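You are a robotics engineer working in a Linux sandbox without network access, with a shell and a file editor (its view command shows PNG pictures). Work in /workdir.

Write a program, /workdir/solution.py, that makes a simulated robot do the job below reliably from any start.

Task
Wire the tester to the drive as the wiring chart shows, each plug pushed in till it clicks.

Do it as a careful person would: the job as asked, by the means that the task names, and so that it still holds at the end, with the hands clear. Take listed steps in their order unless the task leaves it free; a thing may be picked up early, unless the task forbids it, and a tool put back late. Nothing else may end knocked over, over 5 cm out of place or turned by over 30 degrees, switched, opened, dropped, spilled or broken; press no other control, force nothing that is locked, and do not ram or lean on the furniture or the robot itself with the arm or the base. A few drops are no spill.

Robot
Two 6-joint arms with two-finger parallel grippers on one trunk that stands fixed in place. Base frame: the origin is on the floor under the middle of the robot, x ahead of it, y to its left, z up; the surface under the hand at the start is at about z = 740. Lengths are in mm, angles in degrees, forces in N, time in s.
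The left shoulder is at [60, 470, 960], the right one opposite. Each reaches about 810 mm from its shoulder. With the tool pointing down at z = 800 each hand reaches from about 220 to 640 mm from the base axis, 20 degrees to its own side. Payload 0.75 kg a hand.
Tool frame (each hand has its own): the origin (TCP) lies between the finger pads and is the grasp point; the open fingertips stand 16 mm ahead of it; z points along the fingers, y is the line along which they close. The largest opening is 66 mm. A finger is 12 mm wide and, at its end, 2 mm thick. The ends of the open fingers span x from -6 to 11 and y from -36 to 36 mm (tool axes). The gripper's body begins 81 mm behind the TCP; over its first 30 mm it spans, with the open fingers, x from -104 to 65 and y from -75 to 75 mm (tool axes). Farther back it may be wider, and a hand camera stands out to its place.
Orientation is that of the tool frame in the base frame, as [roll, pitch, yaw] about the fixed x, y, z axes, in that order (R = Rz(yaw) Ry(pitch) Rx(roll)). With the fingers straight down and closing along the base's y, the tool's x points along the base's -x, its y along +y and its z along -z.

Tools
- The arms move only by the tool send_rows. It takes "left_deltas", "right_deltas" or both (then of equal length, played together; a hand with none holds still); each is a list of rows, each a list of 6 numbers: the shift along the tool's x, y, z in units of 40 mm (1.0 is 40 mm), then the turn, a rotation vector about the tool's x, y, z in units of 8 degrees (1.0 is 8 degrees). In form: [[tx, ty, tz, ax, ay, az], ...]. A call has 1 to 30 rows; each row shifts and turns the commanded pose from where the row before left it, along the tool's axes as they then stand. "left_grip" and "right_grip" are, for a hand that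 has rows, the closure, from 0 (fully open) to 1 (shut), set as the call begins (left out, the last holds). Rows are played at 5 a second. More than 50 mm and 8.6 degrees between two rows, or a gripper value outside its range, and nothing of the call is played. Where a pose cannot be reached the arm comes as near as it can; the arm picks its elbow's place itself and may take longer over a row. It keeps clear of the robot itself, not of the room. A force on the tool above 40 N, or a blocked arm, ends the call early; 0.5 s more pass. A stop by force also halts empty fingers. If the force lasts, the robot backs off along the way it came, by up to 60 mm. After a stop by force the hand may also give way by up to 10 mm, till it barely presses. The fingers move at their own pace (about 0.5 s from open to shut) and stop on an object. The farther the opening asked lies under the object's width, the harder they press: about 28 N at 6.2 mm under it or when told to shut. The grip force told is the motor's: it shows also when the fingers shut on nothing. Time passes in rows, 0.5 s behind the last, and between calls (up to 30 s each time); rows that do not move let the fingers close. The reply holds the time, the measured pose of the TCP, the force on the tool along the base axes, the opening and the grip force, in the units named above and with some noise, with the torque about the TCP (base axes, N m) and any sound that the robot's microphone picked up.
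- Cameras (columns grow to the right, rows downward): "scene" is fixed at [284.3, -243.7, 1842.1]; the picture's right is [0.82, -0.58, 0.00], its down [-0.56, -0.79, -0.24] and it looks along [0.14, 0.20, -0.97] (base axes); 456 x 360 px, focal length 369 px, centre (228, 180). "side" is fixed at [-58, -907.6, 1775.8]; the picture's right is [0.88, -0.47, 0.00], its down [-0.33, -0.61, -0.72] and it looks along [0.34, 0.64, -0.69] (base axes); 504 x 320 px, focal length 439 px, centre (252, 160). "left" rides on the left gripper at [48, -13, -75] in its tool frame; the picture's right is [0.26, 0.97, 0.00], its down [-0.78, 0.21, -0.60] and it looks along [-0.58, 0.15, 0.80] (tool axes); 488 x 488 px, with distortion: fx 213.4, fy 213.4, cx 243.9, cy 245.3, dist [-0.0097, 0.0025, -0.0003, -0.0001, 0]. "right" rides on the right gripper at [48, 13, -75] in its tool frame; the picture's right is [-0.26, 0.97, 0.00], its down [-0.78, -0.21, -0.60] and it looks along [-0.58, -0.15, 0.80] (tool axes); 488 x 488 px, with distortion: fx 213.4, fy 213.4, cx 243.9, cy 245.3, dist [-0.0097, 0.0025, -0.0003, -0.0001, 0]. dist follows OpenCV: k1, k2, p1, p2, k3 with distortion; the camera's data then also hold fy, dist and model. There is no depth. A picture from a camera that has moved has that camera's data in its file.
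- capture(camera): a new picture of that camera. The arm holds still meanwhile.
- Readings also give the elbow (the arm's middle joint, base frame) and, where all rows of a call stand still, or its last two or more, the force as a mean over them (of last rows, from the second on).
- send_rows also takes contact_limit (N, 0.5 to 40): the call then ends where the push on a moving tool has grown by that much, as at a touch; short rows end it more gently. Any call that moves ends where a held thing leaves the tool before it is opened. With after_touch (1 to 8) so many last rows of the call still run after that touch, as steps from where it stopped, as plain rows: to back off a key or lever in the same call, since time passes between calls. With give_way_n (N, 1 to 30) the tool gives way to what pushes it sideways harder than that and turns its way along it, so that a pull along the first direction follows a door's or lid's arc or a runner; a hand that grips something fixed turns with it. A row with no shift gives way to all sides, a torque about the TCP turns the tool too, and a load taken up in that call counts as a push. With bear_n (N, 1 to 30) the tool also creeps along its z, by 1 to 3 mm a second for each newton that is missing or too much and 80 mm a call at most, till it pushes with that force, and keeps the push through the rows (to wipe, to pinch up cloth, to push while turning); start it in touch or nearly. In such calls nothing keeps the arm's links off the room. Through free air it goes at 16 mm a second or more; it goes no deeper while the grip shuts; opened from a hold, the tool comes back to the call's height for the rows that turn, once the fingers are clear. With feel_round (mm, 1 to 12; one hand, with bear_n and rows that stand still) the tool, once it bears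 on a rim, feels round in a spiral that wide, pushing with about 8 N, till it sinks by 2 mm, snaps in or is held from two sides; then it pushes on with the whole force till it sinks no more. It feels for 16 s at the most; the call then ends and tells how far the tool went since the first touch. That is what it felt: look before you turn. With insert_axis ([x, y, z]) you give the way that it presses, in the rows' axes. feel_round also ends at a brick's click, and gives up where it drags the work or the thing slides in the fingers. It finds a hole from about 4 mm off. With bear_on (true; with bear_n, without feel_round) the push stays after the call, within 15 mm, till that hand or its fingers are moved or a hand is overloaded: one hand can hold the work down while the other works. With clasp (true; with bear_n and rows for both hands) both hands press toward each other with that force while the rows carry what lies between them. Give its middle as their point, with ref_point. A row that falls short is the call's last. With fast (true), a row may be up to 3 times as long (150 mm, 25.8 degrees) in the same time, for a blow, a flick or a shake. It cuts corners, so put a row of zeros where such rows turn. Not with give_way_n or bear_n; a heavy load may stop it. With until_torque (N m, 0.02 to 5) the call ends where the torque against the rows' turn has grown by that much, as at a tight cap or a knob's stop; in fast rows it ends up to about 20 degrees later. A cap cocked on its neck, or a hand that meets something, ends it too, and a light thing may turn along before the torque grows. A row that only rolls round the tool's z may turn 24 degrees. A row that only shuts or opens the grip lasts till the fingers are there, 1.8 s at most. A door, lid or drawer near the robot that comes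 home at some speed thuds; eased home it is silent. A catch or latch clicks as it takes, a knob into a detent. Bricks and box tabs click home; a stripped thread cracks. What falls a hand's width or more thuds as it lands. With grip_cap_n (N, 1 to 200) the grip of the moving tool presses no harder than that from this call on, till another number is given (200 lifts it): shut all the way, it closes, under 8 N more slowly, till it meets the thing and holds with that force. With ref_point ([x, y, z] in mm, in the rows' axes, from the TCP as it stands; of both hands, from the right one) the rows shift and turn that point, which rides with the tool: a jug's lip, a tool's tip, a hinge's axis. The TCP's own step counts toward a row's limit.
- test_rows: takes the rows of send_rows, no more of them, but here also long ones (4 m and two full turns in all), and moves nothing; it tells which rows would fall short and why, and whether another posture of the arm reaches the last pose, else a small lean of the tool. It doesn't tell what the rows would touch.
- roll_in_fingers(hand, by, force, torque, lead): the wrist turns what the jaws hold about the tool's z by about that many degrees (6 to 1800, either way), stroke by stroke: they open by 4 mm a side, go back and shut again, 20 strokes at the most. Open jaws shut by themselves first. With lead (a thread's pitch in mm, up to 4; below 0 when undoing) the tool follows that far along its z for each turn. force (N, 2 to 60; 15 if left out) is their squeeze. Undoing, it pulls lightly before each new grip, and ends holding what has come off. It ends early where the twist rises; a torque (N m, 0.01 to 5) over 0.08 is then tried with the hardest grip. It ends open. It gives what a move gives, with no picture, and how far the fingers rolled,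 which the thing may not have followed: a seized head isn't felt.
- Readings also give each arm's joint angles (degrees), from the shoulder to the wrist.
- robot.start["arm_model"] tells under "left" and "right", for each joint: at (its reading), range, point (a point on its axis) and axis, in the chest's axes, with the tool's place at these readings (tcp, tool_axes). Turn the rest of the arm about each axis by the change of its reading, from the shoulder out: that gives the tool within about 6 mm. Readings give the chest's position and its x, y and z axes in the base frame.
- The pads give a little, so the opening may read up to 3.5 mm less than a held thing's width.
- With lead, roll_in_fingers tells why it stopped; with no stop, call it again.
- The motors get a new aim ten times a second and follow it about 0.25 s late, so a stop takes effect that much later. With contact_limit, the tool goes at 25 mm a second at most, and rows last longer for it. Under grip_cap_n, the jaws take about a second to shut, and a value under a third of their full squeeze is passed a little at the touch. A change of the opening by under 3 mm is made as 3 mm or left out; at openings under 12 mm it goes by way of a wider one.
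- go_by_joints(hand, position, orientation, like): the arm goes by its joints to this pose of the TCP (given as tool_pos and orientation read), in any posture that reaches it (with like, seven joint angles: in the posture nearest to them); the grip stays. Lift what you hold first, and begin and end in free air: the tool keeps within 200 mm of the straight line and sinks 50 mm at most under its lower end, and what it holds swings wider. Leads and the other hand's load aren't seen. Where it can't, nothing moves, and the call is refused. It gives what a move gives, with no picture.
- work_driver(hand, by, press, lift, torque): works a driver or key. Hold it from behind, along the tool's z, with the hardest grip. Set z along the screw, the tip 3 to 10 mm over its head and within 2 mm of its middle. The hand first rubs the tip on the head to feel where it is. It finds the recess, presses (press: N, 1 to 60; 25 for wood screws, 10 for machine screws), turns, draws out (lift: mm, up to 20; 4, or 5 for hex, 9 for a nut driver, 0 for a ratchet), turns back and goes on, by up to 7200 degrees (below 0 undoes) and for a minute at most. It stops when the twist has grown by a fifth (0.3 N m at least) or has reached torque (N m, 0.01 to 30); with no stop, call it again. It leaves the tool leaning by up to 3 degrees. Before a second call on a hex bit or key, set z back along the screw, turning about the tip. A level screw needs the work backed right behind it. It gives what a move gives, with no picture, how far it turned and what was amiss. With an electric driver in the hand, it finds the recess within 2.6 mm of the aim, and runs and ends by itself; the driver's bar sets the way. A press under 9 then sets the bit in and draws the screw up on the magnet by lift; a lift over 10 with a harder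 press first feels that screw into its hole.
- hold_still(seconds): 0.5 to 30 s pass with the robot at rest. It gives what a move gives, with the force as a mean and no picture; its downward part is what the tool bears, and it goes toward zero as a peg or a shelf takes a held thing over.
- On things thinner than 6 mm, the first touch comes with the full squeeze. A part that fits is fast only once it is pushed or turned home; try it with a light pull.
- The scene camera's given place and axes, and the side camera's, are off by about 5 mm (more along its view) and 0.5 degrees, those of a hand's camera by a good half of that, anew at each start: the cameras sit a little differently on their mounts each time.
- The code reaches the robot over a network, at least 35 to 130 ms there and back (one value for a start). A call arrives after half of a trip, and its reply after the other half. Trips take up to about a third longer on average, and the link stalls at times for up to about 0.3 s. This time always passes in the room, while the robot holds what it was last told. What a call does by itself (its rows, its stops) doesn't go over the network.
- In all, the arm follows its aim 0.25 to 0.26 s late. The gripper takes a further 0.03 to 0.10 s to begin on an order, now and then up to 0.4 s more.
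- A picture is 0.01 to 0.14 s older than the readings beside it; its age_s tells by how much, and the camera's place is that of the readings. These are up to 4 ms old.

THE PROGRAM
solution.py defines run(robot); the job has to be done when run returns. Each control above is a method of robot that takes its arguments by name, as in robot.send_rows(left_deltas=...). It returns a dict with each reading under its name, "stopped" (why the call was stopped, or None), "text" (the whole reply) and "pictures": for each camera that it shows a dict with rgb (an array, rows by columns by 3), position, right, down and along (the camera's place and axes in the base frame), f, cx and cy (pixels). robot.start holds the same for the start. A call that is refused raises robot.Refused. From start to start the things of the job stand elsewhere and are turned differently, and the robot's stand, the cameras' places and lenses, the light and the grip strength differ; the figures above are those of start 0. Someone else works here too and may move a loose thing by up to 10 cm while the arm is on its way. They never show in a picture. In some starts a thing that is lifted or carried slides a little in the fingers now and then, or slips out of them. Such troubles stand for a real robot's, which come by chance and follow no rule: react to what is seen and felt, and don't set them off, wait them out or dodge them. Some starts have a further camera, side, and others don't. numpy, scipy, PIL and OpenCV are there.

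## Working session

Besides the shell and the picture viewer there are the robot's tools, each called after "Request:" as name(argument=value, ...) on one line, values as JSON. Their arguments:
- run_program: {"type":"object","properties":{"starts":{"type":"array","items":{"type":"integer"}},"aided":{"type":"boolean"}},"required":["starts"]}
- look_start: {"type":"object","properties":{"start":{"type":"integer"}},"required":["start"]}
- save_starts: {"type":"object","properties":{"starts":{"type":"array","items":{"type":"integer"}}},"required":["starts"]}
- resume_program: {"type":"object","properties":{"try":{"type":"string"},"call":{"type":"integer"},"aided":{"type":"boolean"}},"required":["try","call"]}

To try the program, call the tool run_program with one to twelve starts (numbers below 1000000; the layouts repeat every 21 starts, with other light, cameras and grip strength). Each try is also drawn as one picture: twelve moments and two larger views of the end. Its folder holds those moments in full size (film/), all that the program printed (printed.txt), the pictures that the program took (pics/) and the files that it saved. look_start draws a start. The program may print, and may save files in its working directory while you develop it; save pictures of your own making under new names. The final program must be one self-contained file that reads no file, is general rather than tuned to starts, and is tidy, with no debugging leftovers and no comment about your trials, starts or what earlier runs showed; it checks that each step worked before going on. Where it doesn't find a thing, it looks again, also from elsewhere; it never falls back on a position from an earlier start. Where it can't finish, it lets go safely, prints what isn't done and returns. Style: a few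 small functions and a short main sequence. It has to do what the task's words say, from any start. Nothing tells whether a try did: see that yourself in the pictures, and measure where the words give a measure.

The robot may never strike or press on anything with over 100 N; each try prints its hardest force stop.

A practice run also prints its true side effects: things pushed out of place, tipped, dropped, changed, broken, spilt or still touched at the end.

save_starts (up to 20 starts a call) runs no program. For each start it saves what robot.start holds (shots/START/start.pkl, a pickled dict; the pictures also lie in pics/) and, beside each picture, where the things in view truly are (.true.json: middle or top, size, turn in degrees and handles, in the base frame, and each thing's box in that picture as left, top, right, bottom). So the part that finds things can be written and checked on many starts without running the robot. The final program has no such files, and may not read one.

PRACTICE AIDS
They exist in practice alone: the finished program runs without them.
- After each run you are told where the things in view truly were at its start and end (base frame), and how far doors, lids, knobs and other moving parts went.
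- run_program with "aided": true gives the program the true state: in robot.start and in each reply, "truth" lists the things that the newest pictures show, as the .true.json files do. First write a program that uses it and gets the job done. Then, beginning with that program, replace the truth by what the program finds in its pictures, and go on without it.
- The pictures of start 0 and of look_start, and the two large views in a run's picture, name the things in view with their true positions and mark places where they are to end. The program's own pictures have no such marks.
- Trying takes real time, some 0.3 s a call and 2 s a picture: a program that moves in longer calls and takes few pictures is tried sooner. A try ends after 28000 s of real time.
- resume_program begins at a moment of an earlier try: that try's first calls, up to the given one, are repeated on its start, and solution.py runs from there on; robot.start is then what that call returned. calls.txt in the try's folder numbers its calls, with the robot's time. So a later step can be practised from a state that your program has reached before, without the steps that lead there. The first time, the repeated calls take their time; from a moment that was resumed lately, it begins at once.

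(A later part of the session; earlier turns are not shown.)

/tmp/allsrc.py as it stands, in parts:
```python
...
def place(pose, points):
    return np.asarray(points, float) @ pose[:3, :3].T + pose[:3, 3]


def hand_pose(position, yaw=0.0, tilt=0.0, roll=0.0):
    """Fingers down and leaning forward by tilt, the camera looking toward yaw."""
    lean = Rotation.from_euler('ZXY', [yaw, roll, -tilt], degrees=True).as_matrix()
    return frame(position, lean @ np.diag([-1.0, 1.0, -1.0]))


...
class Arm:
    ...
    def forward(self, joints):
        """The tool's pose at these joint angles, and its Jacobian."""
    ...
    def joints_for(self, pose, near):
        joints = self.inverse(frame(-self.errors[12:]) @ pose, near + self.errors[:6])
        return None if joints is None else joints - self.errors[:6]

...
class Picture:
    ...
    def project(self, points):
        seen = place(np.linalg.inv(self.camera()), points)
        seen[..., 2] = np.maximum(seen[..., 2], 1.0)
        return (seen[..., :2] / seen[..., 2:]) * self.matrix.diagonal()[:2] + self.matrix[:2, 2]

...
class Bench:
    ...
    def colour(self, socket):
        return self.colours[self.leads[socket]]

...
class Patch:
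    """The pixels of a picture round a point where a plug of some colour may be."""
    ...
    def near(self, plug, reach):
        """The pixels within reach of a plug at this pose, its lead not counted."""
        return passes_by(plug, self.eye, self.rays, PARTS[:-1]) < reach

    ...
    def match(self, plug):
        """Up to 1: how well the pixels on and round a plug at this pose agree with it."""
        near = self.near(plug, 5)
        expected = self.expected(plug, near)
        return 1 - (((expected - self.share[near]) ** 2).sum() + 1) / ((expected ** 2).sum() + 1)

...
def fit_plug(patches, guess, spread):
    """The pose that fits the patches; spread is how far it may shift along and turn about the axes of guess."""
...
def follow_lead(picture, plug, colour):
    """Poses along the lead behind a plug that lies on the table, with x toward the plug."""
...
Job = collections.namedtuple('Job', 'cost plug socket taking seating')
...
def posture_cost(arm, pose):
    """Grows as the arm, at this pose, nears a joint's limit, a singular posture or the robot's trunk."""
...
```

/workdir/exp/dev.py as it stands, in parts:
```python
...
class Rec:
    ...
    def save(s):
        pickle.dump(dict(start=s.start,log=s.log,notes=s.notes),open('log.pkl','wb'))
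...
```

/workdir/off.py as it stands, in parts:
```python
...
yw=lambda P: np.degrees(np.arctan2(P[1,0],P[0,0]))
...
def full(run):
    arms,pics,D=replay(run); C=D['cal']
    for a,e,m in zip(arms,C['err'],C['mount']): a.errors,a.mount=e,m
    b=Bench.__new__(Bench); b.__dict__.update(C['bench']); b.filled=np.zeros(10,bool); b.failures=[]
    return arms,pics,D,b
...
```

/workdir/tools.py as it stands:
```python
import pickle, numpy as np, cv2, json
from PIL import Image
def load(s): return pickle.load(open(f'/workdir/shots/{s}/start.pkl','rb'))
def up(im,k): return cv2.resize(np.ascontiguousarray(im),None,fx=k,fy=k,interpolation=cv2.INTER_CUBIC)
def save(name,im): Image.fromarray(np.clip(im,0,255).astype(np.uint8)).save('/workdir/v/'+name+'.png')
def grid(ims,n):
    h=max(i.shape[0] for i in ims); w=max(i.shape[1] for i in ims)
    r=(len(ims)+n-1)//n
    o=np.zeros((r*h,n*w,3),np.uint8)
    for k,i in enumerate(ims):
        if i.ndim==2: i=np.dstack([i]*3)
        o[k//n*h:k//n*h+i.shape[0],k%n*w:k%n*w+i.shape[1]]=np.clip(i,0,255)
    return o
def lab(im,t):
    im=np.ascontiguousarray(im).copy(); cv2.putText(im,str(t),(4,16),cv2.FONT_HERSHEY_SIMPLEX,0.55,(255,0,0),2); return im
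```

Request:
run_program(starts=[37,40,30,31,39,20,29,24,32,12], aided=true)

```text
start 37: the program ran to its end; ended at 1445 s after 860 calls; force stops 0; side effects: none; picture: runs/022_start37/film.png
truly, at the start (base frame, mm): black lead middle [298.0, 28.0, 744.0]; black plug middle [380.0, 316.0, 747.0], turned -10.0 degrees; black plug middle [181.0, -239.0, 748.0], turned 175.0 degrees; purple lead middle [278.0, -69.0, 743.0]; purple plug middle [283.0, 238.0, 747.0], turned 180.0 degrees; purple plug middle [274.0, -377.0, 747.0], turned -3.0 degrees; orange lead middle [339.0, -165.0, 744.0]; orange plug middle [255.0, 127.0, 748.0], turned -65.0 degrees; orange plug middle [367.0, -470.0, 747.0], turned 3.0 degrees; yellow lead middle [401.0, -97.0, 743.0]; yellow plug middle [395.0, 210.0, 747.0], turned -179.0 degrees; yellow plug middle [406.0, -405.0, 747.0], turned 1.0 degrees; green lead middle [472.0, -156.0, 743.0]; green plug middle [466.0, 151.0, 747.0], turned -178.0 degrees; green plug middle [479.0, -463.0, 747.0], turned 1.0 degrees
truly, at the end (base frame, mm): black lead middle [354.0, -5.0, 760.0]; black plug middle [477.0, 70.0, 785.0], turned -52.0 degrees; black plug middle [477.0, -186.0, 785.0], turned -88.0 degrees; purple lead middle [350.0, -102.0, 758.0]; purple plug middle [477.0, -14.0, 785.0], turned -87.0 degrees; purple plug middle [477.0, -270.0, 785.0], turned 92.0 degrees; orange lead middle [361.0, -60.0, 761.0]; orange plug middle [477.0, 154.0, 785.0], turned -90.0 degrees; orange plug middle [477.0, -228.0, 785.0], turned 114.0 degrees; yellow lead middle [383.0, -141.0, 754.0]; yellow plug middle [477.0, 28.0, 785.0], turned -29.0 degrees; yellow plug middle [477.0, -354.0, 785.0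], turned 90.0 degrees; green lead middle [411.0, -120.0, 754.0]; green plug middle [477.0, 111.0, 785.0], turned 92.0 degrees; green plug middle [477.0, -312.0, 785.0], turned 92.0 degrees
filled 10 jobs 18 pushes 12 ok 10 events 0 real 1551

start 40: the program ran to its end; ended at 2098 s after 1259 calls; force stops 0; side effects: none; picture: runs/022_start40/film.png
truly, at the start (base frame, mm): black lead middle [205.0, 16.0, 743.0]; black plug middle [229.0, 323.0, 747.0], turned 176.0 degrees; black plug middle [181.0, -290.0, 747.0], turned 176.0 degrees; purple lead middle [288.0, -101.0, 743.0]; purple plug middle [273.0, 206.0, 747.0], turned -177.0 degrees; purple plug middle [303.0, -408.0, 747.0], turned 2.0 degrees; orange lead middle [338.0, -141.0, 743.0]; orange plug middle [333.0, 166.0, 747.0], turned -179.0 degrees; orange plug middle [343.0, -449.0, 747.0], turned 1.0 degrees; yellow lead middle [433.0, -9.0, 743.0]; yellow plug middle [388.0, -306.0, 747.0], turned -1.0 degrees; green lead middle [432.0, -152.0, 744.0]; green plug middle [418.0, 155.0, 747.0], turned 2.0 degrees; green plug middle [447.0, -459.0, 747.0], turned -98.0 degrees
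truly, at the end (base frame, mm): black lead middle [257.0, -25.0, 750.0]; black plug middle [477.0, 70.0, 784.0], turned -82.0 degrees; black plug middle [178.0, -287.0, 748.0], turned 172.0 degrees; purple lead middle [329.0, -127.0, 758.0]; purple plug middle [477.0, -14.0, 785.0], turned -94.0 degrees; purple plug middle [477.0, -270.0, 785.0], turned -100.0 degrees; orange lead middle [364.0, -51.0, 758.0]; orange plug middle [478.0, 154.0, 785.0], turned 92.0 degrees; orange plug middle [477.0, -228.0, 786.0], turned -80.0 degrees; yellow lead middle [403.0, -125.0, 757.0]; yellow plug middle [478.0, 28.0, 785.0], turned -90.0 degrees; yellow plug middle [477.0, -354.0, 785.0], turned -88.0 degrees; green lead middle [398.0, -111.0, 758.0]; green plug middle [478.0, 112.0, 785.0], turned -90.0 degrees; green plug middle [477.0, -312.0, 786.0], turned 78.0 degrees
Not done: socket 1 from the left on the drive has no plug.
filled 9 jobs 31 pushes 9 ok 9 events 0 real 2054

start 30: the program ran to its end; ended at 1067 s after 626 calls; force stops 0; side effects: none; picture: runs/022_start30/film.png
truly, at the start (base frame, mm): black lead middle [233.0, 88.0, 743.0]; black plug middle [204.0, 394.0, 747.0], turned -174.0 degrees; black plug middle [262.0, -218.0, 747.0], turned -174.0 degrees; purple lead middle [411.0, -84.0, 744.0]; purple plug middle [418.0, 221.0, 748.0], turned -103.0 degrees; purple plug middle [393.0, -388.0, 747.0], turned -175.0 degrees; orange lead middle [333.0, 36.0, 743.0]; orange plug middle [314.0, 342.0, 747.0], turned -176.0 degrees; orange plug middle [351.0, -271.0, 747.0], turned 3.0 degrees; yellow lead middle [407.0, 90.0, 744.0]; yellow plug middle [387.0, 395.0, 747.0], turned -177.0 degrees; yellow plug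 middle [474.0, -204.0, 748.0], turned -65.0 degrees; green lead middle [445.0, 29.0, 743.0]; green plug middle [425.0, 336.0, 747.0], turned -176.0 degrees; green plug middle [466.0, -278.0, 747.0], turned 0.0 degrees
truly, at the end (base frame, mm): black lead middle [329.0, 61.0, 757.0]; black plug middle [477.0, 170.0, 785.0], turned -89.0 degrees; black plug middle [477.0, -86.0, 784.0], turned -97.0 degrees; purple lead middle [373.0, -64.0, 757.0]; purple plug middle [477.0, 86.0, 785.0], turned 88.0 degrees; purple plug middle [477.0, -170.0, 785.0], turned -89.0 degrees; orange lead middle [349.0, 58.0, 758.0]; orange plug middle [477.0, 254.0, 785.0], turned -86.0 degrees; orange plug middle [477.0, -128.0, 785.0], turned 84.0 degrees; yellow lead middle [366.0, -29.0, 758.0]; yellow plug middle [477.0, 128.0, 785.0], turned 91.0 degrees; yellow plug middle [477.0, -254.0, 785.0], turned -90.0 degrees; green lead middle [361.0, 7.0, 757.0]; green plug middle [477.0, 212.0, 785.0], turned 69.0 degrees; green plug middle [477.0, -212.0, 784.0], turned 95.0 degrees
filled 10 jobs 11 pushes 10 ok 10 events 0 real 1252

start 31: the program ran to its end; ended at 1023 s after 587 calls; force stops 1, the hardest at 40 N; side effects: none; picture: runs/022_start31/film.png
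truly, at the start (base frame, mm): black lead middle [251.0, 24.0, 743.0]; black plug middle [255.0, 331.0, 747.0], turned -3.0 degrees; black plug middle [246.0, -283.0, 747.0], turned 179.0 degrees; purple lead middle [245.0, 26.0, 744.0]; purple plug middle [196.0, 324.0, 747.0], turned 5.0 degrees; purple plug middle [295.0, -274.0, 747.0], turned -173.0 degrees; orange lead middle [325.0, -52.0, 743.0]; orange plug middle [331.0, 255.0, 747.0], turned 179.0 degrees; orange plug middle [318.0, -360.0, 747.0], turned -2.0 degrees; yellow lead middle [379.0, -125.0, 743.0]; yellow plug middle [379.0, 181.0, 747.0], turned -171.0 degrees; yellow plug middle [355.0, -432.0, 747.0], turned -5.0 degrees; green lead middle [434.0, 7.0, 743.0]; green plug middle [407.0, 313.0, 747.0], turned -176.0 degrees; green plug middle [462.0, -300.0, 747.0], turned 4.0 degrees
truly, at the end (base frame, mm): black lead middle [332.0, -32.0, 758.0]; black plug middle [477.0, 70.0, 785.0], turned -86.0 degrees; black plug middle [477.0, -185.0, 784.0], turned -101.0 degrees; purple lead middle [329.0, -161.0, 760.0]; purple plug middle [477.0, -14.0, 785.0], turned -90.0 degrees; purple plug middle [477.0, -270.0, 786.0], turned -80.0 degrees; orange lead middle [352.0, -37.0, 757.0]; orange plug middle [477.0, 154.0, 785.0], turned 63.0 degrees; orange plug middle [477.0, -228.0, 785.0], turned -108.0 degrees; yellow lead middle [376.0, -150.0, 757.0]; yellow plug middle [477.0, 28.0, 785.0], turned -74.0 degrees; yellow plug middle [477.0, -354.0, 785.0], turned -96.0 degrees; green lead middle [367.0, -104.0, 758.0]; green plug middle [477.0, 112.0, 785.0], turned 97.0 degrees; green plug middle [477.0, -312.0, 785.0], turned 90.0 degrees
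filled 10 jobs 10 pushes 11 ok 10 events 1 real 1182

start 39: the program ran to its end; ended at 1052 s after 623 calls; force stops 0; side effects: none; picture: runs/022_start39/film.png
truly, at the start (base frame, mm): black lead middle [235.0, -83.0, 744.0]; black plug middle [203.0, 219.0, 747.0], turned -177.0 degrees; black plug middle [243.0, -378.0, 748.0], turned -117.0 degrees; purple lead middle [268.0, -136.0, 743.0]; purple plug middle [280.0, 167.0, 747.0], turned -9.0 degrees; purple plug middle [196.0, -423.0, 747.0], turned -34.0 degrees; orange lead middle [405.0, -50.0, 743.0]; orange plug middle [459.0, 251.0, 747.0], turned 171.0 degrees; orange plug middle [351.0, -350.0, 747.0], turned -177.0 degrees; yellow lead middle [384.0, -74.0, 744.0]; yellow plug middle [360.0, 232.0, 747.0], turned -176.0 degrees; yellow plug middle [403.0, -381.0, 747.0], turned -1.0 degrees; green lead middle [461.0, -148.0, 743.0]; green plug middle [482.0, 157.0, 747.0], turned 168.0 degrees; green plug middle [470.0, -455.0, 747.0], turned 1.0 degrees; wiring chart middle [766.0, -47.0, 913.0], turned -88.0 degrees
truly, at the end (base frame, mm): black lead middle [325.0, -102.0, 758.0]; black plug middle [477.0, 20.0, 784.0], turned 62.0 degrees; black plug middle [477.0, -236.0, 785.0], turned -93.0 degrees; purple lead middle [342.0, -165.0, 767.0]; purple plug middle [477.0, -64.0, 785.0], turned -91.0 degrees; purple plug middle [477.0, -320.0, 785.0], turned -90.0 degrees; orange lead middle [378.0, -72.0, 757.0]; orange plug middle [477.0, 104.0, 784.0], turned -73.0 degrees; orange plug middle [477.0, -278.0, 786.0], turned -88.0 degrees; yellow lead middle [371.0, -182.0, 756.0]; yellow plug middle [477.0, -22.0, 785.0], turned -94.0 degrees;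 yellow plug middle [477.0, -403.0, 785.0], turned 87.0 degrees; green lead middle [409.0, -171.0, 756.0]; green plug middle [477.0, 62.0, 785.0], turned -90.0 degrees; green plug middle [477.0, -363.0, 785.0], turned 91.0 degrees
filled 10 jobs 12 pushes 11 ok 10 events 1 real 1251

start 20: the program ran to its end; ended at 1442 s after 816 calls; force stops 0; side effects: none; picture: runs/022_start20/film.png
truly, at the start (base frame, mm): black lead middle [224.0, -100.0, 743.0]; black plug middle [255.0, 205.0, 747.0], turned 175.0 degrees; black plug middle [192.0, -406.0, 747.0], turned 175.0 degrees; purple lead middle [308.0, -144.0, 743.0]; purple plug middle [302.0, 163.0, 747.0], turned -178.0 degrees; purple plug middle [314.0, -452.0, 747.0], turned 1.0 degrees; orange lead middle [359.0, -61.0, 743.0]; orange plug middle [349.0, 246.0, 747.0], turned -178.0 degrees; orange plug middle [370.0, -368.0, 747.0], turned 2.0 degrees; yellow lead middle [402.0, -112.0, 743.0]; yellow plug middle [401.0, 196.0, 747.0], turned -179.0 degrees; yellow plug middle [403.0, -419.0, 747.0], turned 0.0 degrees; green lead middle [469.0, -84.0, 743.0]; green plug middle [472.0, 224.0, 747.0], turned 180.0 degrees; green plug middle [465.0, -391.0, 747.0], turned -1.0 degrees
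truly, at the end (base frame, mm): black lead middle [325.0, -117.0, 761.0]; black plug middle [477.0, 20.0, 785.0], turned -88.0 degrees; black plug middle [477.0, -236.0, 786.0], turned -90.0 degrees; purple lead middle [327.0, -190.0, 759.0]; purple plug middle [477.0, -64.0, 784.0], turned 80.0 degrees; purple plug middle [477.0, -320.0, 785.0], turned 108.0 degrees; orange lead middle [352.0, -91.0, 755.0]; orange plug middle [477.0, 104.0, 785.0], turned -78.0 degrees; orange plug middle [477.0, -278.0, 785.0], turned 95.0 degrees; yellow lead middle [384.0, -192.0, 757.0]; yellow plug middle [477.0, -22.0, 785.0], turned -86.0 degrees; yellow plug middle [477.0, -404.0, 784.0], turned 130.0 degrees; green lead middle [348.0, -169.0, 751.0]; green plug middle [381.0, 63.0, 748.0], turned -156.0 degrees; green plug middle [477.0, -362.0, 785.0], turned 91.0 degrees
filled 10 jobs 19 pushes 11 ok 10 events 1 real 1601

start 29: the program ran to its end; ended at 1083 s after 639 calls; force stops 0; side effects: none; picture: runs/022_start29/film.png
truly, at the start (base frame, mm): black lead middle [216.0, -161.0, 743.0]; black plug middle [206.0, 146.0, 747.0], turned -177.0 degrees; black plug middle [226.0, -469.0, 747.0], turned -178.0 degrees; purple lead middle [335.0, -128.0, 745.0]; purple plug middle [319.0, 173.0, 747.0], turned -7.0 degrees; purple plug middle [318.0, -426.0, 747.0], turned 166.0 degrees; orange lead middle [319.0, -190.0, 743.0]; orange plug middle [358.0, 115.0, 747.0], turned 179.0 degrees; orange plug middle [274.0, -495.0, 747.0], turned -8.0 degrees; yellow lead middle [395.0, -100.0, 743.0]; yellow plug middle [400.0, 207.0, 747.0], turned 180.0 degrees; yellow plug middle [391.0, -407.0, 748.0], turned -92.0 degrees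; green lead middle [416.0, -223.0, 743.0]; green plug middle [464.0, 81.0, 747.0], turned 172.0 degrees; green plug middle [369.0, -527.0, 747.0], turned -10.0 degrees
truly, at the end (base frame, mm): black lead middle [324.0, -158.0, 760.0]; black plug middle [477.0, -30.0, 785.0], turned -90.0 degrees; black plug middle [477.0, -286.0, 785.0], turned -91.0 degrees; purple lead middle [361.0, -196.0, 759.0]; purple plug middle [477.0, -114.0, 786.0], turned -92.0 degrees; purple plug middle [477.0, -370.0, 784.0], turned -92.0 degrees; orange lead middle [355.0, -153.0, 755.0]; orange plug middle [477.0, 54.0, 786.0], turned -95.0 degrees; orange plug middle [477.0, -328.0, 785.0], turned -100.0 degrees; yellow lead middle [373.0, -243.0, 756.0]; yellow plug middle [477.0, -72.0, 785.0], turned -81.0 degrees; yellow plug middle [477.0, -454.0, 785.0], turned 101.0 degrees; green lead middle [383.0, -209.0, 755.0]; green plug middle [477.0, 12.0, 785.0], turned 82.0 degrees; green plug middle [476.0, -412.0, 784.0], turned 167.0 degrees
filled 10 jobs 13 pushes 12 ok 10 events 0 real 1240

start 24: the program ran to its end; ended at 1108 s after 640 calls; force stops 0; side effects: none; picture: runs/022_start24/film.png
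truly, at the start (base frame, mm): black lead middle [275.0, -14.0, 743.0]; black plug middle [311.0, 292.0, 747.0], turned 174.0 degrees; black plug middle [238.0, -319.0, 747.0], turned 174.0 degrees; purple lead middle [376.0, -186.0, 744.0]; purple plug middle [328.0, 113.0, 747.0], turned 175.0 degrees; purple plug middle [435.0, -486.0, 747.0], turned 10.0 degrees; orange lead middle [345.0, -120.0, 743.0]; orange plug middle [389.0, 185.0, 747.0], turned 178.0 degrees; orange plug middle [296.0, -424.0, 747.0], turned -9.0 degrees; yellow lead middle [517.0, -160.0, 744.0]; yellow plug middle [430.0, 126.0, 748.0], turned -140.0 degrees; yellow plug middle [563.0, -462.0, 747.0], turned 15.0 degrees; green lead middle [475.0, -68.0, 743.0]; green plug middle [449.0, 237.0, 747.0], turned -174.0 degrees; green plug middle [503.0, -374.0, 747.0], turned 5.0 degrees
truly, at the end (base frame, mm): black lead middle [381.0, -83.0, 760.0]; black plug middle [527.0, 70.0, 785.0], turned 84.0 degrees; black plug middle [527.0, -186.0, 785.0], turned -89.0 degrees; purple lead middle [415.0, -162.0, 761.0]; purple plug middle [527.0, -14.0, 785.0], turned -90.0 degrees; purple plug middle [527.0, -270.0, 785.0], turned 101.0 degrees; orange lead middle [417.0, -59.0, 759.0]; orange plug middle [527.0, 154.0, 785.0], turned -68.0 degrees; orange plug middle [527.0, -228.0, 785.0], turned -78.0 degrees; yellow lead middle [448.0, -164.0, 758.0]; yellow plug middle [527.0, 28.0, 785.0], turned 90.0 degrees; yellow plug middle [527.0, -354.0, 785.0], turned -121.0 degrees; green lead middle [440.0, -84.0, 756.0]; green plug middle [527.0, 112.0, 785.0], turned -138.0 degrees; green plug middle [527.0, -312.0, 785.0], turned 90.0 degrees
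filled 10 jobs 12 pushes 15 ok 10 events 0 real 1290

start 32: the program ran to its end; ended at 998 s after 586 calls; force stops 0; side effects: none; picture: runs/022_start32/film.png
truly, at the start (base frame, mm): black lead middle [241.0, -93.0, 744.0]; black plug middle [207.0, 212.0, 747.0], turned -173.0 degrees; black plug middle [281.0, -399.0, 748.0], turned -86.0 degrees; purple lead middle [404.0, -320.0, 743.0]; purple plug middle [365.0, -15.0, 747.0], turned -172.0 degrees; purple plug middle [444.0, -625.0, 747.0], turned 7.0 degrees; orange lead middle [292.0, -171.0, 743.0]; orange plug middle [343.0, 130.0, 747.0], turned 170.0 degrees; orange plug middle [232.0, -467.0, 747.0], turned 179.0 degrees; yellow lead middle [469.0, -89.0, 743.0]; yellow plug middle [465.0, 218.0, 747.0], turned -179.0 degrees; yellow plug middle [467.0, -397.0, 747.0], turned -2.0 degrees; green lead middle [455.0, -230.0, 743.0]; green plug middle [453.0, 78.0, 747.0], turned -179.0 degrees; green plug middle [458.0, -538.0, 747.0], turned 0.0 degrees
truly, at the end (base frame, mm): black lead middle [330.0, -144.0, 758.0]; black plug middle [477.0, -30.0, 784.0], turned -88.0 degrees; black plug middle [477.0, -286.0, 784.0], turned -99.0 degrees; purple lead middle [401.0, -295.0, 759.0]; purple plug middle [477.0, -114.0, 785.0], turned 92.0 degrees; purple plug middle [477.0, -370.0, 785.0], turned -86.0 degrees; orange lead middle [352.0, -141.0, 758.0]; orange plug middle [477.0, 54.0, 785.0], turned 94.0 degrees; orange plug middle [477.0, -328.0, 786.0], turned -85.0 degrees; yellow lead middle [379.0, -230.0, 757.0]; yellow plug middle [477.0, -72.0, 786.0], turned 113.0 degrees; yellow plug middle [477.0, -454.0, 785.0], turned 90.0 degrees; green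 lead middle [397.0, -217.0, 755.0]; green plug middle [477.0, 12.0, 785.0], turned -90.0 degrees; green plug middle [477.0, -412.0, 785.0], turned 92.0 degrees
filled 10 jobs 11 pushes 11 ok 10 events 0 real 1188

start 12: the program ran to its end; ended at 1132 s after 660 calls; force stops 0; side effects: none; picture: runs/022_start12/film.png
truly, at the start (base frame, mm): black lead middle [305.0, -177.0, 743.0]; black plug middle [282.0, 123.0, 747.0], turned -12.0 degrees; black plug middle [329.0, -482.0, 747.0], turned -174.0 degrees; purple lead middle [300.0, 16.0, 744.0]; purple plug middle [338.0, 320.0, 747.0], turned 172.0 degrees; purple plug middle [253.0, -286.0, 747.0], turned -6.0 degrees; orange lead middle [475.0, -214.0, 743.0]; orange plug middle [509.0, 92.0, 747.0], turned 174.0 degrees; orange plug middle [441.0, -519.0, 747.0], turned -6.0 degrees; yellow lead middle [454.0, -102.0, 743.0]; yellow plug middle [449.0, 206.0, 747.0], turned -178.0 degrees; yellow plug middle [460.0, -409.0, 748.0], turned -93.0 degrees; green lead middle [399.0, 10.0, 743.0]; green plug middle [425.0, 317.0, 747.0], turned 176.0 degrees; green plug middle [373.0, -296.0, 747.0], turned -5.0 degrees
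truly, at the end (base frame, mm): black lead middle [393.0, -89.0, 758.0]; black plug middle [527.0, 70.0, 784.0], turned 91.0 degrees; black plug middle [527.0, -186.0, 784.0], turned -102.0 degrees; purple lead middle [397.0, -98.0, 761.0]; purple plug middle [527.0, -14.0, 785.0], turned -92.0 degrees; purple plug middle [527.0, -270.0, 785.0], turned -81.0 degrees; orange lead middle [428.0, -80.0, 760.0]; orange plug middle [527.0, 154.0, 784.0], turned -91.0 degrees; orange plug middle [527.0, -228.0, 785.0], turned 88.0 degrees; yellow lead middle [417.0, -143.0, 758.0]; yellow plug middle [527.0, 28.0, 786.0], turned -92.0 degrees; yellow plug middle [527.0, -354.0, 785.0], turned -101.0 degrees; green lead middle [475.0, -50.0, 771.0]; green plug middle [526.0, 110.0, 784.0], turned -73.0 degrees; green plug middle [527.0, -312.0, 785.0], turned 93.0 degrees
filled 10 jobs 13 pushes 12 ok 11 events 1 real 1355
```

```bash
cd /workdir; grep -v -E "^  (touch|hover)" runs/022_start20/trace.txt | sed -E "s/true-est.*//; s/'//g" | cut -c1-150 | grep -v "check . filled False there False" | head -90
```

```text
survey calls 82 real 272 [0 1 2 3 4 2 0 4 1 3] [495.6 106.2 784.9] [ 497.8 -402.8  783.9]
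JOB call 100 orange s6 cost 0.6 (right, 13, 0) (right, 13, 0) at [ 372.2 -362.5  747.7] [-88.  -0.] loose 10
  grip w 13.5 33.1 hold [-0.4 10.6 13.1] y-0.7 err [0.6 0.4 0.1]
  sight hold [-0.4  0.1 -0.4] y0.4 0.97 mouth [ 0.  -0.1 -0.1] 
   push True 4:1.5 6:2.6 8:4.7 10:5.5 12:5.7 14:6.7 16:10.6 [10.6  0.5  0.4] [-19.9  -1.8  -1. ]
JOB call 146 green s8 cost 4.2 (right, 13, 24) (right, 13, 0) at [ 467.2 -384.5  747.7] [-90.1  -0. ] loose 9
  grip w 13.4 32.6 hold [-1.2 15.4 12.7] y-1.4 err [1.  1.3 1.3]
  sight hold [1.1 0.  0.1] y0.6 0.95 mouth None 
   push True 4:1.4 6:3.6 8:4.8 10:5.4 12:6.2 14:10.6 [10.6  0.8  0.5] [-22.6  -1.7   2.4]
JOB call 189 yellow s9 cost 1.1 (right, 13, 0) (right, 13, 0) at [ 405.8 -412.4  747.7] [-90.  -0.] loose 8
  grip w 13.5 33.8 hold [-0.6  9.6 12.9] y-0.6 err [ 0.5  0.3 -1. ]
  sight hold [ 0.3  0.2 -0.1] y0.6 0.96 mouth None 
   push True 4:2.0 6:4.0 8:5.1 10:5.7 12:9.2 [ 9.2  0.9 -0.1] [-19.2   0.8   1. ]
JOB call 233 purple s7 cost 1.0 (right, 13, 0) (right, 13, 0) at [ 316.3 -445.9  747.7] [-88.6  -0. ] loose 7
  grip w 13.5 33.3 hold [-0.  11.2 12.8] y-0.4 err [0.4 0.2 0.7]
  sight hold [ 0.3 -0.  -0.3] y0.4 0.98 mouth [-0.   0.1 -0. ] 
   push True 4:2.5 6:4.3 8:5.4 10:5.7 12:6.3 14:10.5 [10.5  0.6  0. ] [-20.8  -0.6   0.1]
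JOB call 278 green s1 cost 3.6 (left, 13, -24) (left, 13, 0) at [471.2 165.7 747.7] [76.8 -0. ] loose 6
  grip w 13.4 33.0 hold [ 0.6 14.4 13.2] y0.5 err [0.4 0.4 0.4]
  sight hold [ 1.1 -0.1  0.2] y0.4 0.94 mouth [-0.   0.2 -0.1] 
   push True 4:-0.5 6:2.0 8:5.0 10:6.2 12:6.8 14:10.5 [10.5  0.1  0.2] [-26.6  12.5   0.3]
JOB call 323 yellow s3 cost 1.4 (left, 20, 0) (left, 20, -12) at [401.5 143.4 747.7] [88.3 -0. ] loose 5
  grip w 13.5 32.6 hold [-0.1 10.2 20.2] y-0.7 err [-0.6  0.3 -1.2]
  sight hold [ 0.5 -0.3 -0.5] y0.3 0.95 mouth [-0.   0.5  0.1] 
   push True 4:3.6 6:5.4 8:5.9 10:10.2 [10.2 -0.1 -0.7] [-21.9  13.1   2.1]
JOB call 364 orange s0 cost 0.8 (left, 13, 0) (left, 13, 0) at [351.8 236.1 747.7] [97.7 -0. ] loose 4
  grip w 13.5 32.6 hold [ 0.1 10.1 12.8] y1.4 err [ 1.4  0.4 -0.4]
  sight hold [ 0.7 -0.4 -1.1] y0.3 0.95 mouth [-0.   0.  -0.2] 
   push True 4:2.8 6:5.1 8:6.0 10:6.4 12:6.5 14:7.0 16:11.4 [11.4  0.4  0.7] [-21.4   4.7  -0.6]
JOB call 410 purple s4 cost 2.2 (right, 28, 0) (right, 28, 0) at [303.5 152.4 747.7] [94.4 -0. ] loose 3
JOB call 432 black s2 cost 2.0 (left, 13, 12) (left, 13, -12) at [256.3 201.  747.7] [85.2 -0. ] loose 3
  grip w 13.6 33.3 hold [-0.3 12.8 13. ] y0.4 err [ 0.4 -0.4  0.2]
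  sight hold [ 0.5 -0.4 -1. ] y0.2 0.91 mouth [-0.   0.  -0.3] 
   push False 4:0.1 6:0.1 8:0.2 [ 0.2 -3.3 -1.6] [-17.5   9.2   4.1]
  sight hold [ 0.1 -0.3 -0.5] y0.2 0.91 mouth [-0.   0.2  0.1] 
   push True 4:2.3 6:4.7 8:5.7 10:6.1 12:6.3 14:10.9 [10.9  0.7 -0.1] [-25.7  13.2   0.3]
JOB call 489 black s5 cost 13.9 (right, 0, -36) None at [ 190.1 -398.   747.7] [-97.9  -0. ] loose 2
  short [ 1.4 -0.2 53.2]
  grip w 12.0 33.0 hold [ 0.1 16.6 -0.3] y1.8 err [ 0.2 -0.2  3. ]
JOB call 521 purple s4 cost 3.7 (right, 20, -12) (right, 20, 0) at [303.3 153.3 747.7] [94. -0.] loose 2
JOB call 543 purple s4 cost 0.0 None None at [303.5 152.2 747.7] [94.2 -0. ] loose 2
  lead 352 0.43754135794787447 (left, 0) [306.5 101.6 742.8]
  drawn True 3.3
JOB call 574 purple s4 cost 3.2 (right, 28, -12) (right, 28, 0) at [377.7 109.2 747.7] [112.5  -0. ] loose 2
JOB call 598 black s5 cost 14.7 (right, 0, -36) None at [ 189.1 -397.9  747.7] [-99.4  -0. ] loose 2
  short [ 2.2 -0.8 60. ]
  grip w 13.5 33.4 hold [ 0.5 16.6  0. ] y-2.0 err [ 3.1 -0.8  0.8]
JOB call 632 black s5 cost 1.7 (right, 6, 0) (right, 6, -12) at [ 367.1 -235.4  747.7] [-40.4  -0. ] loose 2
  grip w 13.6 33.0 hold [-0.2 11.8  6.2] y2.8 err [-2.  -1.7  1.9]
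  sight hold [-1.  -0.2 -0.6] y-0.1 0.93 mouth [ 0.  -0.2 -0.4] 
   push True 4:3.7 6:5.8 8:6.9 10:7.6 12:8.0 14:12.0 [12.   0.1  0. ] [-20.   -2.6   2.1]
JOB call 677 purple s4 cost 3.9 (right, 13, -24) (right, 13, 0) at [380.4 108.  747.7] [117.2  -0. ] loose 1
  short [ 9.7 -1.6 13.3]
  short [12.3 -0.2 13.3]
  short [ 7.  -2.9 13.3]
JOB call 703 purple s4 cost 0.0 None None at [375.8 113.6 747.7] [103.5  -0. ] loose 1
  lead 347 1.4331079029768565 (left, 0) [379.4  49.9 742.8]
   !! call 712 heard: pop
  drawn True 2.1
no job [1 1 1 1 0 1 1 1 1 1]
JOB call 750 purple s4 cost 2.9 (left, 28, 0) (left, 28, -12) at [311.3  64.7 747.7] [87.4 -0. ] loose 1
JOB call 772 purple s4 cost 2.1 (right, 20, 0) (right, 20, 0) at [312.2  72.  747.7] [86.5 -0. ] loose 1
  grip w 13.5 33.2 hold [-1.3 10.4 19.8] y0.9 err [ 0.8 -1.  -1.3]
  sight hold [ 1.4 -0.4  0.7] y0.2 0.97 mouth None 
   push True 4:3.4 6:4.5 8:5.4 10:5.6 12:8.7 [ 8.7 -0.3 -0. ] [-21.5  -8.5   3.2]
```

```bash
cd /workdir && grep -v -E "^  (touch|sight|grip)|push True" runs/022_start40/trace.txt | sed -E "s/'//g" | cut -c1-140 | tail -42; grep -h '!!' runs/022_start*/trace.txt
```

```text
  check 3 filled True there True [-4.2  3.5 -1.2] [0.98]
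  check 4 filled True there True [-4.1  3.3 -1.8] [0.99]
JOB call 1074 black s5 cost 20.1 (right, 0, -36) None at [ 186.1 -278.8  751.4] [-98.5  -0. ] loose 1
  hover [ 1.6 -2.3  0. ] h7.4 [-96.  -0.] 0.68 true-est [-9.4 -2.4 -3.4] tilt 91
  hover [-1.4 -1.7  0. ] h7.4 [-95.3  -0. ] 0.51 true-est [-6.4 -3.  -3.4] tilt 91
  short [10.4  0.  66.6]
  short [ 7.2  0.3 66.4]
  short [12.9 -0.6 66.4]
  check 0 filled True there True [-8.4  4.   1.1] [0.97]
  check 1 filled True there True [-8.3  6.1  0.4] [0.97]
  check 2 filled True there False [-7.2  6.3 -1.3] [0.49]
  check 3 filled True there False [-8.4 10.1 -3.4] [0.99]
  check 4 filled True there False [-8.3 11.  -6. ] [0.98]
JOB call 1112 black s5 cost 25.0 None None at [460.8  72.1 751.4] [-0.7 -0. ] loose 1
  lead 0 inf None None
JOB call 1135 black s5 cost 23.1 (right, 0, -36) None at [ 184.  -280.2  751.4] [-97.4  -0. ] loose 1
  hover [ 4.2 -1.2  0. ] h7.4 [-97.2  -0. ] 0.69 true-est [-9.7 -2.2 -3.4] tilt 91
  hover [ 0.4 -0.5  0. ] h7.4 [-96.4  -0. ] 0.56 true-est [-6.1 -2.9 -3.4] tilt 91
  short [10.4  0.4 65.6]
  short [ 7.1  0.7 65.5]
  short [12.8 -0.1 65.4]
JOB call 1175 black s5 cost 0.0 None None at [ 174.  -282.5  751.4] [-69.6  -0. ] loose 1
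  lead 0 inf None None
  check 0 filled True there True [-13.7   6.5   1.9] [0.96]
  check 1 filled True there False [-13.6   9.2   0.8] [0.95]
  check 2 filled True there False [-2.6  0.4 -0.3] [-0.12]
  check 3 filled True there False [-2.3  0.1 -0.3] [-0.14]
  check 4 filled True there False [-2.4  0.1 -0.3] [-0.03]
JOB call 1198 black s5 cost 0.0 None None at [ 632.4 -417.3  751.4] [-12.7  -0. ] loose 1
  lead 0 inf None None
  check 0 filled True there True [-5.6  2.9  0.7] [0.98]
  check 1 filled True there True [-5.5  4.2  0.2] [0.98]
  check 2 filled True there False [-5.7  5.8 -0.9] [0.79]
  check 3 filled True there True [-5.5  6.8 -2.3] [0.99]
  check 4 filled True there False [-5.4  7.5 -4. ] [0.99]
JOB call 1219 black s5 cost 18.6 (right, 0, -36) None at [ 186.  -281.   751.4] [-96.  -0.] loose 1
  hover [2.1 0.1 0. ] h7.4 [-95.2  -0. ] 0.66 true-est [-9.7 -2.6 -3.4] tilt 91
  hover [-1.1  0.6  0. ] h7.4 [-94.  -0.] 0.51 true-est [-6.6 -3.1 -3.4] tilt 91
  short [ 9.3 -1.3 66.6]
  short [ 6.4 -0.6 66. ]
  short [12.1 -1.3 66. ]
no job [1 1 1 1 1 0 1 1 1 1]
   !! call 346 heard: pop
   !! call 712 heard: pop
   !! call 454 stopped in row 3 (right hand): the force on the tool passed its limit at 40 N (the readings are from after the stop); the commanded pose is now the measured one
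   !! call 555 stopped in row 3 (left hand): the held thing left the tool; the commanded pose is now the measured one
```

```bash
cd /workdir && cat > /tmp/a.py <<'E'
from off import *
for s in (37,40,30,31,39,20,29,24,32,12):
    D=pickle.load(open(f'runs/022_start{s}/log.pkl','rb'))
    C=[n for n in D['notes'] if n[1]=='check']
    last=[n for n in C if n[0]==C[-1][0]] if C else []
    print(s,len(C),[(n[2],len(n[6]),np.round(n[5],0).astype(int).tolist(),round(float(min(n[6])),1)) for n in last][::2])
arms,pics,D,b=full('022_start40')
for a,ks in zip(arms,((3,1),(6,8))):
    for k in ks:
        P=hand_pose(place(b.sockets[k],(20,0,125))); print(k,P[:3,3],posture_cost(a,P),a.joints_for(P,a.zero+[0,0,0,0,-30,0]))
print(arms[0].limits.T)
E
./py /tmp/a.py; grep -A3 -E "purple s4" runs/022_start20/trace.txt | sed -E "s/'//g" | cut -c1-130 | grep -E "JOB.*purple|hover"
```

```text
37 220 [(0, 1, [0, 0, 0], 1.0), (2, 1, [-1, 1, 0], 0.9), (4, 1, [-1, 1, 0], 1.0), (6, 2, [0, 0, 0], 1.0), (8, 2, [0, 1, 0], 1.0)]
40 360 [(0, 1, [-1, 0, 0], 1.0), (2, 1, [-1, 1, 0], 0.8), (4, 1, [-1, 1, 0], 1.0), (6, 2, [0, 0, 1], 1.0), (8, 2, [0, 0, 0], 1.0)]
30 120 [(0, 2, [-1, 1, -1], 1.0), (2, 2, [0, 0, -2], 0.9), (4, 2, [0, 0, -1], 1.0), (6, 2, [-1, 0, 0], 1.0), (8, 2, [-1, 0, 0], 1.0)]
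31 110 [(0, 1, [-1, 0, 0], 1.0), (2, 1, [-1, 0, 0], 0.8), (4, 1, [0, 1, 0], 1.0), (6, 2, [0, 0, -1], 1.0), (8, 2, [0, 0, -1], 1.0)]
39 65 [(5, 2, [-1, 0, -1], 0.9), (7, 2, [-1, 1, -1], 1.0), (9, 2, [-1, 1, 0], 1.0)]
20 105 [(5, 2, [-1, 0, 0], 0.9), (7, 2, [-1, 0, -1], 1.0), (9, 2, [-1, 0, -1], 1.0)]
29 70 [(5, 2, [-1, 0, 0], 0.9), (7, 2, [-1, 0, 0], 1.0), (9, 2, [0, 0, 0], 1.0)]
24 65 [(5, 2, [-1, 0, 0], 0.9), (7, 2, [-1, 0, 0], 1.0), (9, 2, [-1, 0, 0], 1.0)]
32 60 [(5, 2, [-1, 0, 0], 0.9), (7, 2, [-1, 0, 1], 1.0), (9, 2, [-1, 1, 0], 1.0)]
12 70 [(5, 2, [-1, 0, -2], 0.9), (7, 2, [-1, 0, 0], 1.0), (9, 2, [-1, 0, 0], 1.0)]
3 [520.53  25.36 913.28] inf None
1 [521.   109.35 913.38] inf [ 38.06  60.64  18.95  -0.71 102.66  37.42]
6 [ 519.28 -230.08  912.83] 0.29136244191054356 [27.87 35.77 65.21  0.06 79.78 25.08]
8 [ 518.98 -313.96  912.44] 0.21574726464407848 [19.07 28.73 77.38  0.05 74.65 16.28]
[[-175. -104.    2. -175. -105. -175.]
 [ 175.   70.  178.  175.  126.  175.]]
JOB call 410 purple s4 cost 2.2 (right, 28, 0) (right, 28, 0) at [303.5 152.4 747.7] [94.4 -0. ] loose 3
  hover [ 3.2 -1.   0. ] h7.4 [77.4 -0. ] 0.88 true-est [-5.3  1.5 -0.7] tilt 90
  hover [-0.4  0.2  0. ] h7.4 [84.3 -0. ] 0.83 true-est [-1.3  0.3 -0.7] tilt 90
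JOB call 521 purple s4 cost 3.7 (right, 20, -12) (right, 20, 0) at [303.3 153.3 747.7] [94. -0.] loose 2
JOB call 543 purple s4 cost 0.0 None None at [303.5 152.2 747.7] [94.2 -0. ] loose 2
JOB call 574 purple s4 cost 3.2 (right, 28, -12) (right, 28, 0) at [377.7 109.2 747.7] [112.5  -0. ] loose 2
  hover [-0.7 12.7  0. ] h7.4 [136.6  -0. ] 0.94 true-est [-2.5 -8.2  6.3] tilt 69
  hover [3.2 0.2 0. ] h7.4 [-98.2  -0. ] 0.67 true-est [-5.8 -2.9  0.3] tilt 90
JOB call 677 purple s4 cost 3.9 (right, 13, -24) (right, 13, 0) at [380.4 108.  747.7] [117.2  -0. ] loose 1
  hover [-2.1 12.6  0. ] h7.4 [131.6  -0. ] 0.96 true-est [-3.9 -7.3  6.3] tilt 69
  hover [-6.1  5.1  7.2] h14.6 [108.8  18.8] 0.89 true-est [-0.2  2.7 -3.8] tilt 80
JOB call 703 purple s4 cost 0.0 None None at [375.8 113.6 747.7] [103.5  -0. ] loose 1
JOB call 750 purple s4 cost 2.9 (left, 28, 0) (left, 28, -12) at [311.3  64.7 747.7] [87.4 -0. ] loose 1
JOB call 772 purple s4 cost 2.1 (right, 20, 0) (right, 20, 0) at [312.2  72.  747.7] [86.5 -0. ] loose 1
  hover [-1.5 -0.5  0. ] h7.4 [85.5 -0. ] 0.98 true-est [-0.   0.1  0.3] tilt 87
  hover [-1.1 -1.   1.1] h8.5 [86.7  2.3] 0.98 true-est [-0.3  0.6 -0.7] tilt 87
```

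```bash
cd /workdir && cat > /tmp/a.py <<'E'
from off import *
np.set_printoptions(precision=1)
for s in (37,40,30,31,39,20,29,24,32,12):
    arms,pics,D,b=full(f'022_start{s}')
    d=[(np.linalg.norm((p.arm.forward(p.joints)[0]@p.arm.mount)[:3,3]-D['log'][p.call][2]['pictures'][p.arm.side]['position']),p.joints[2]) for p in pics]
    d=np.array(d); print(s,'cam diff pct',np.percentile(d[:,0],[50,90,99,100]),'elbow of worst',d[np.argsort(-d[:,0])[:4],1], 'keys' , [k for k in D['log'][pics[0].call][2]][:6] if s==37 else '')
E
./py /tmp/a.py; for s in 37 40 20 31 39 29 32; do echo == $s; grep -A7 -E "JOB.*(\(left, 0, 36|\(right, 0, -36|None None)" runs/022_start$s/trace.txt | grep -v -E "check|hover|sight|touch|push|--" | sed -E "s/'//g; s/JOB call //; s/loose.*//" | tr '\n' ' ' | sed -E 's/ ([0-9]+ (black|purple|green|orange|yellow) s)/\n\1/g; s/ +/ /g' | grep -E "0, -?36|None None" | cut -c1-190 | head -9; done
```

```text
37 cam diff pct [0.4 0.6 1.3 1.6] elbow of worst [ 87.5  92.7  85.5 102.3] keys ['stopped', 'text', 'taken', 'truth', 'pictures']
40 cam diff pct [0.4 0.7 1.8 3.6] elbow of worst [14.3 15.4 14.7 14. ] keys 
30 cam diff pct [0.3 0.6 1.3 1.3] elbow of worst [104.2  90.8  98.8 119. ] keys 
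31 cam diff pct [0.4 0.8 1.7 2.3] elbow of worst [112.6 130.8  82.8 114.1] keys 
39 cam diff pct [0.4 0.7 1.4 1.5] elbow of worst [ 89.5  78.4 103.  112.2] keys 
20 cam diff pct [0.5 0.8 1.8 1.9] elbow of worst [ 72.5 107.9 106.4 113.6] keys 
29 cam diff pct [0.4 0.8 1.6 1.8] elbow of worst [77.8 61.8 91.1 85. ] keys 
24 cam diff pct [0.3 0.8 1.4 1.4] elbow of worst [ 81.2  65.   86.4 101. ] keys 
32 cam diff pct [0.4 0.7 1.8 2. ] elbow of worst [66.  86.9 53.2 93.5] keys 
12 cam diff pct [0.4 0.7 1.5 1.6] elbow of worst [89.2 89.6 72.  85.6] keys 
== 37
558 black s5 cost 25.0 None None at [ 182.5 -248.4 748.1] [-120.2 -0. ] lead 0 inf None None no job [1 1 1 1 1 0 1 1 1 1] no job [1 1 1 1 1 0 1 1 1 1]
621 black s5 cost 25.0 None None at [ 624.7 -406.6 748.1] [161.2 -0. ] lead 0 inf None None
642 black s5 cost 25.0 None None at [ 181.8 -248. 748.1] [-123.9 -0. ] lead 0 inf None None no job [1 1 1 1 1 0 1 1 1 1]
685 black s5 cost 0.0 None None at [ 182.9 -248.7 748.1] [-120.9 -0. ] lead 177 4.8825236461470505 (left, 0) [ 261.7 -118.2 743.2] drawn False 3.5
716 black s5 cost 0.0 None None at [ 623.3 -406.8 748.1] [162.1 -0. ] lead 0 inf None None
737 black s5 cost 25.0 None None at [ 183.2 -248.9 748.1] [-121.8 -0. ] lead 183 4.812787973912877 (left, 0) [ 258.4 -128.7 743.2] drawn False 3.2
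768 black s5 cost 25.0 None None at [ 183.6 -248.1 748.1] [-123.7 -0. ] lead 190 4.725352024101236 (left, 0) [ 275.9 -102.7 743.2] drawn True 3.5
== 40
565 black s5 cost 25.0 None None at [459.7 72.9 751.4] [-0.4 -0. ] lead 0 inf None None
588 black s5 cost 19.8 (right, 0, -36) None at [ 184.1 -279.2 751.4] [-95.9 -0. ] 
628 black s5 cost 25.0 None None at [515.7 -52.1 751.4] [177.8 -0. ] lead 0 inf None None
649 black s5 cost 0.0 None None at [ 186.5 -279. 751.4] [-96.9 -0. ] lead 0 inf None None
670 black s5 cost 22.1 (right, 0, -36) None at [ 184.7 -280.6 751.4] [-97.6 -0. ] 
774 black s5 cost 25.0 None None at [469.1 71.8 751.4] [-0.6 -0. ] lead 0 inf None None
797 black s5 cost 17.8 (right, 0, -36) None at [ 184.4 -279.2 751.4] [-97.3 -0. ] short [ 9. -0.7 67.4] short [ 6.1 -0.2 67.3]
837 black s5 cost 0.0 None None at [ 176. -282.6 751.4] [-64.4 -0. ] lead 0 inf None None
860 black s5 cost 0.0 None None at [457.7 72. 751.4] [-0.8 -0. ] lead 0 inf None None no job [1 1 1 1 1 0 1 1 1 1]
== 20
543 purple s4 cost 0.0 None None at [303.5 152.2 747.7] [94.2 -0. ] lead 352 0.43754135794787447 (left, 0) [306.5 101.6 742.8] drawn True 3.3
598 black s5 cost 14.7 (right, 0, -36) None at [ 189.1 -397.9 747.7] [-99.4 -0. ] 
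703 purple s4 cost 0.0 None None at [375.8 113.6 747.7] [103.5 -0. ] lead 347 1.4331079029768565 (left, 0) [379.4 49.9 742.8] !! call 712 heard: pop drawn True 2.1 no job [1 1 1 1 0 1 1 1 1 
== 31
== 39
== 29
562 purple s4 cost 0.0 None None at [329.6 163.7 749.2] [86.1 -0. ] lead 331 1.1228989164906797 (left, 0) [329.1 112.1 744.3] drawn True 2.9
== 32
```

```bash
cd /workdir && rm -f v/a.png; cat > /tmp/a.py <<'E'
from off import *
ims=[]
for s,calls in ((40,(649,837)),(37,(558,642,685,768))):
    arms,pics,D,b=full(f'022_start{s}')
    for n in D['notes']:
        if n[1]=='job' and n[0] in calls:
            job=Job(*n[2]); p=next(p for p in pics if p.call>=n[0]); col=b.colour(job.socket)
            pa=Patch(p,job.plug[:3,3],col); P=fit_plug([pa],job.plug,[4,4,0,0,0,8]); sp=follow_lead(p,P,col)
            print(s,n[0],P[:3,3],yw(P),'match',pa.match(P),'fill',pa.share[pa.near(P,0)].mean(),len(sp))
            im=np.clip(p.rgb*1.5,0,255).astype(np.uint8)
            for q in sp: cv2.circle(im,tuple(p.project(q[:3,3]).astype(int).tolist()),2,(255,0,0),-1)
            for x in (-20,0,33): cv2.circle(im,tuple(p.project(place(P,(x,0,0))).astype(int).tolist()),2,(0,255,0),-1)
            ims.append(im[200:])
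save('a',grid(ims,2))
E
./py /tmp/a.py
```

```text
40 649 [ 184.   -278.47  751.38] -94.87252577409063 match 0.5148216578837369 fill 0.7708234225979382 24
40 837 [ 182.7  -280.77  751.38] -51.93665413252963 match 0.4917117196958898 fill 0.5687094020440996 0
37 558 [ 180.09 -248.49  748.06] -127.73370923708974 match 0.3995788977835023 fill 0.8259250298752565 24
37 642 [ 177.71 -250.16  748.06] -129.50340281555586 match 0.3444656608164025 fill 0.8227981941548806 24
37 685 [ 183.17 -248.06  748.06] -118.78877798240455 match 0.6836759064109534 fill 0.859019739770607 24
37 768 [ 182.88 -246.6   748.06] -126.82411697567687 match 0.6209481160486986 fill 0.8680819193393067 24
```

View /workdir/v/a.png

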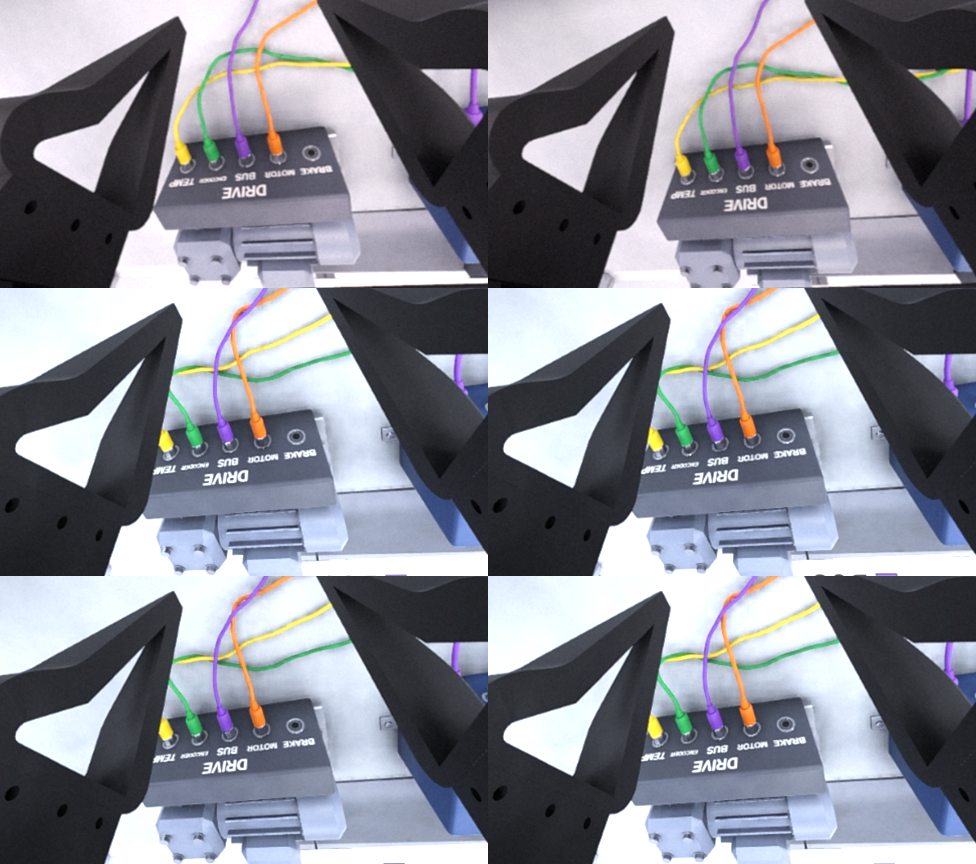

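```bash
cd /workdir && rm -f v/a.png; sed -i 's/im\[200:\]/im[:230]/' /tmp/a.py && ./py /tmp/a.py >/dev/null
```

```text
(no output)
```

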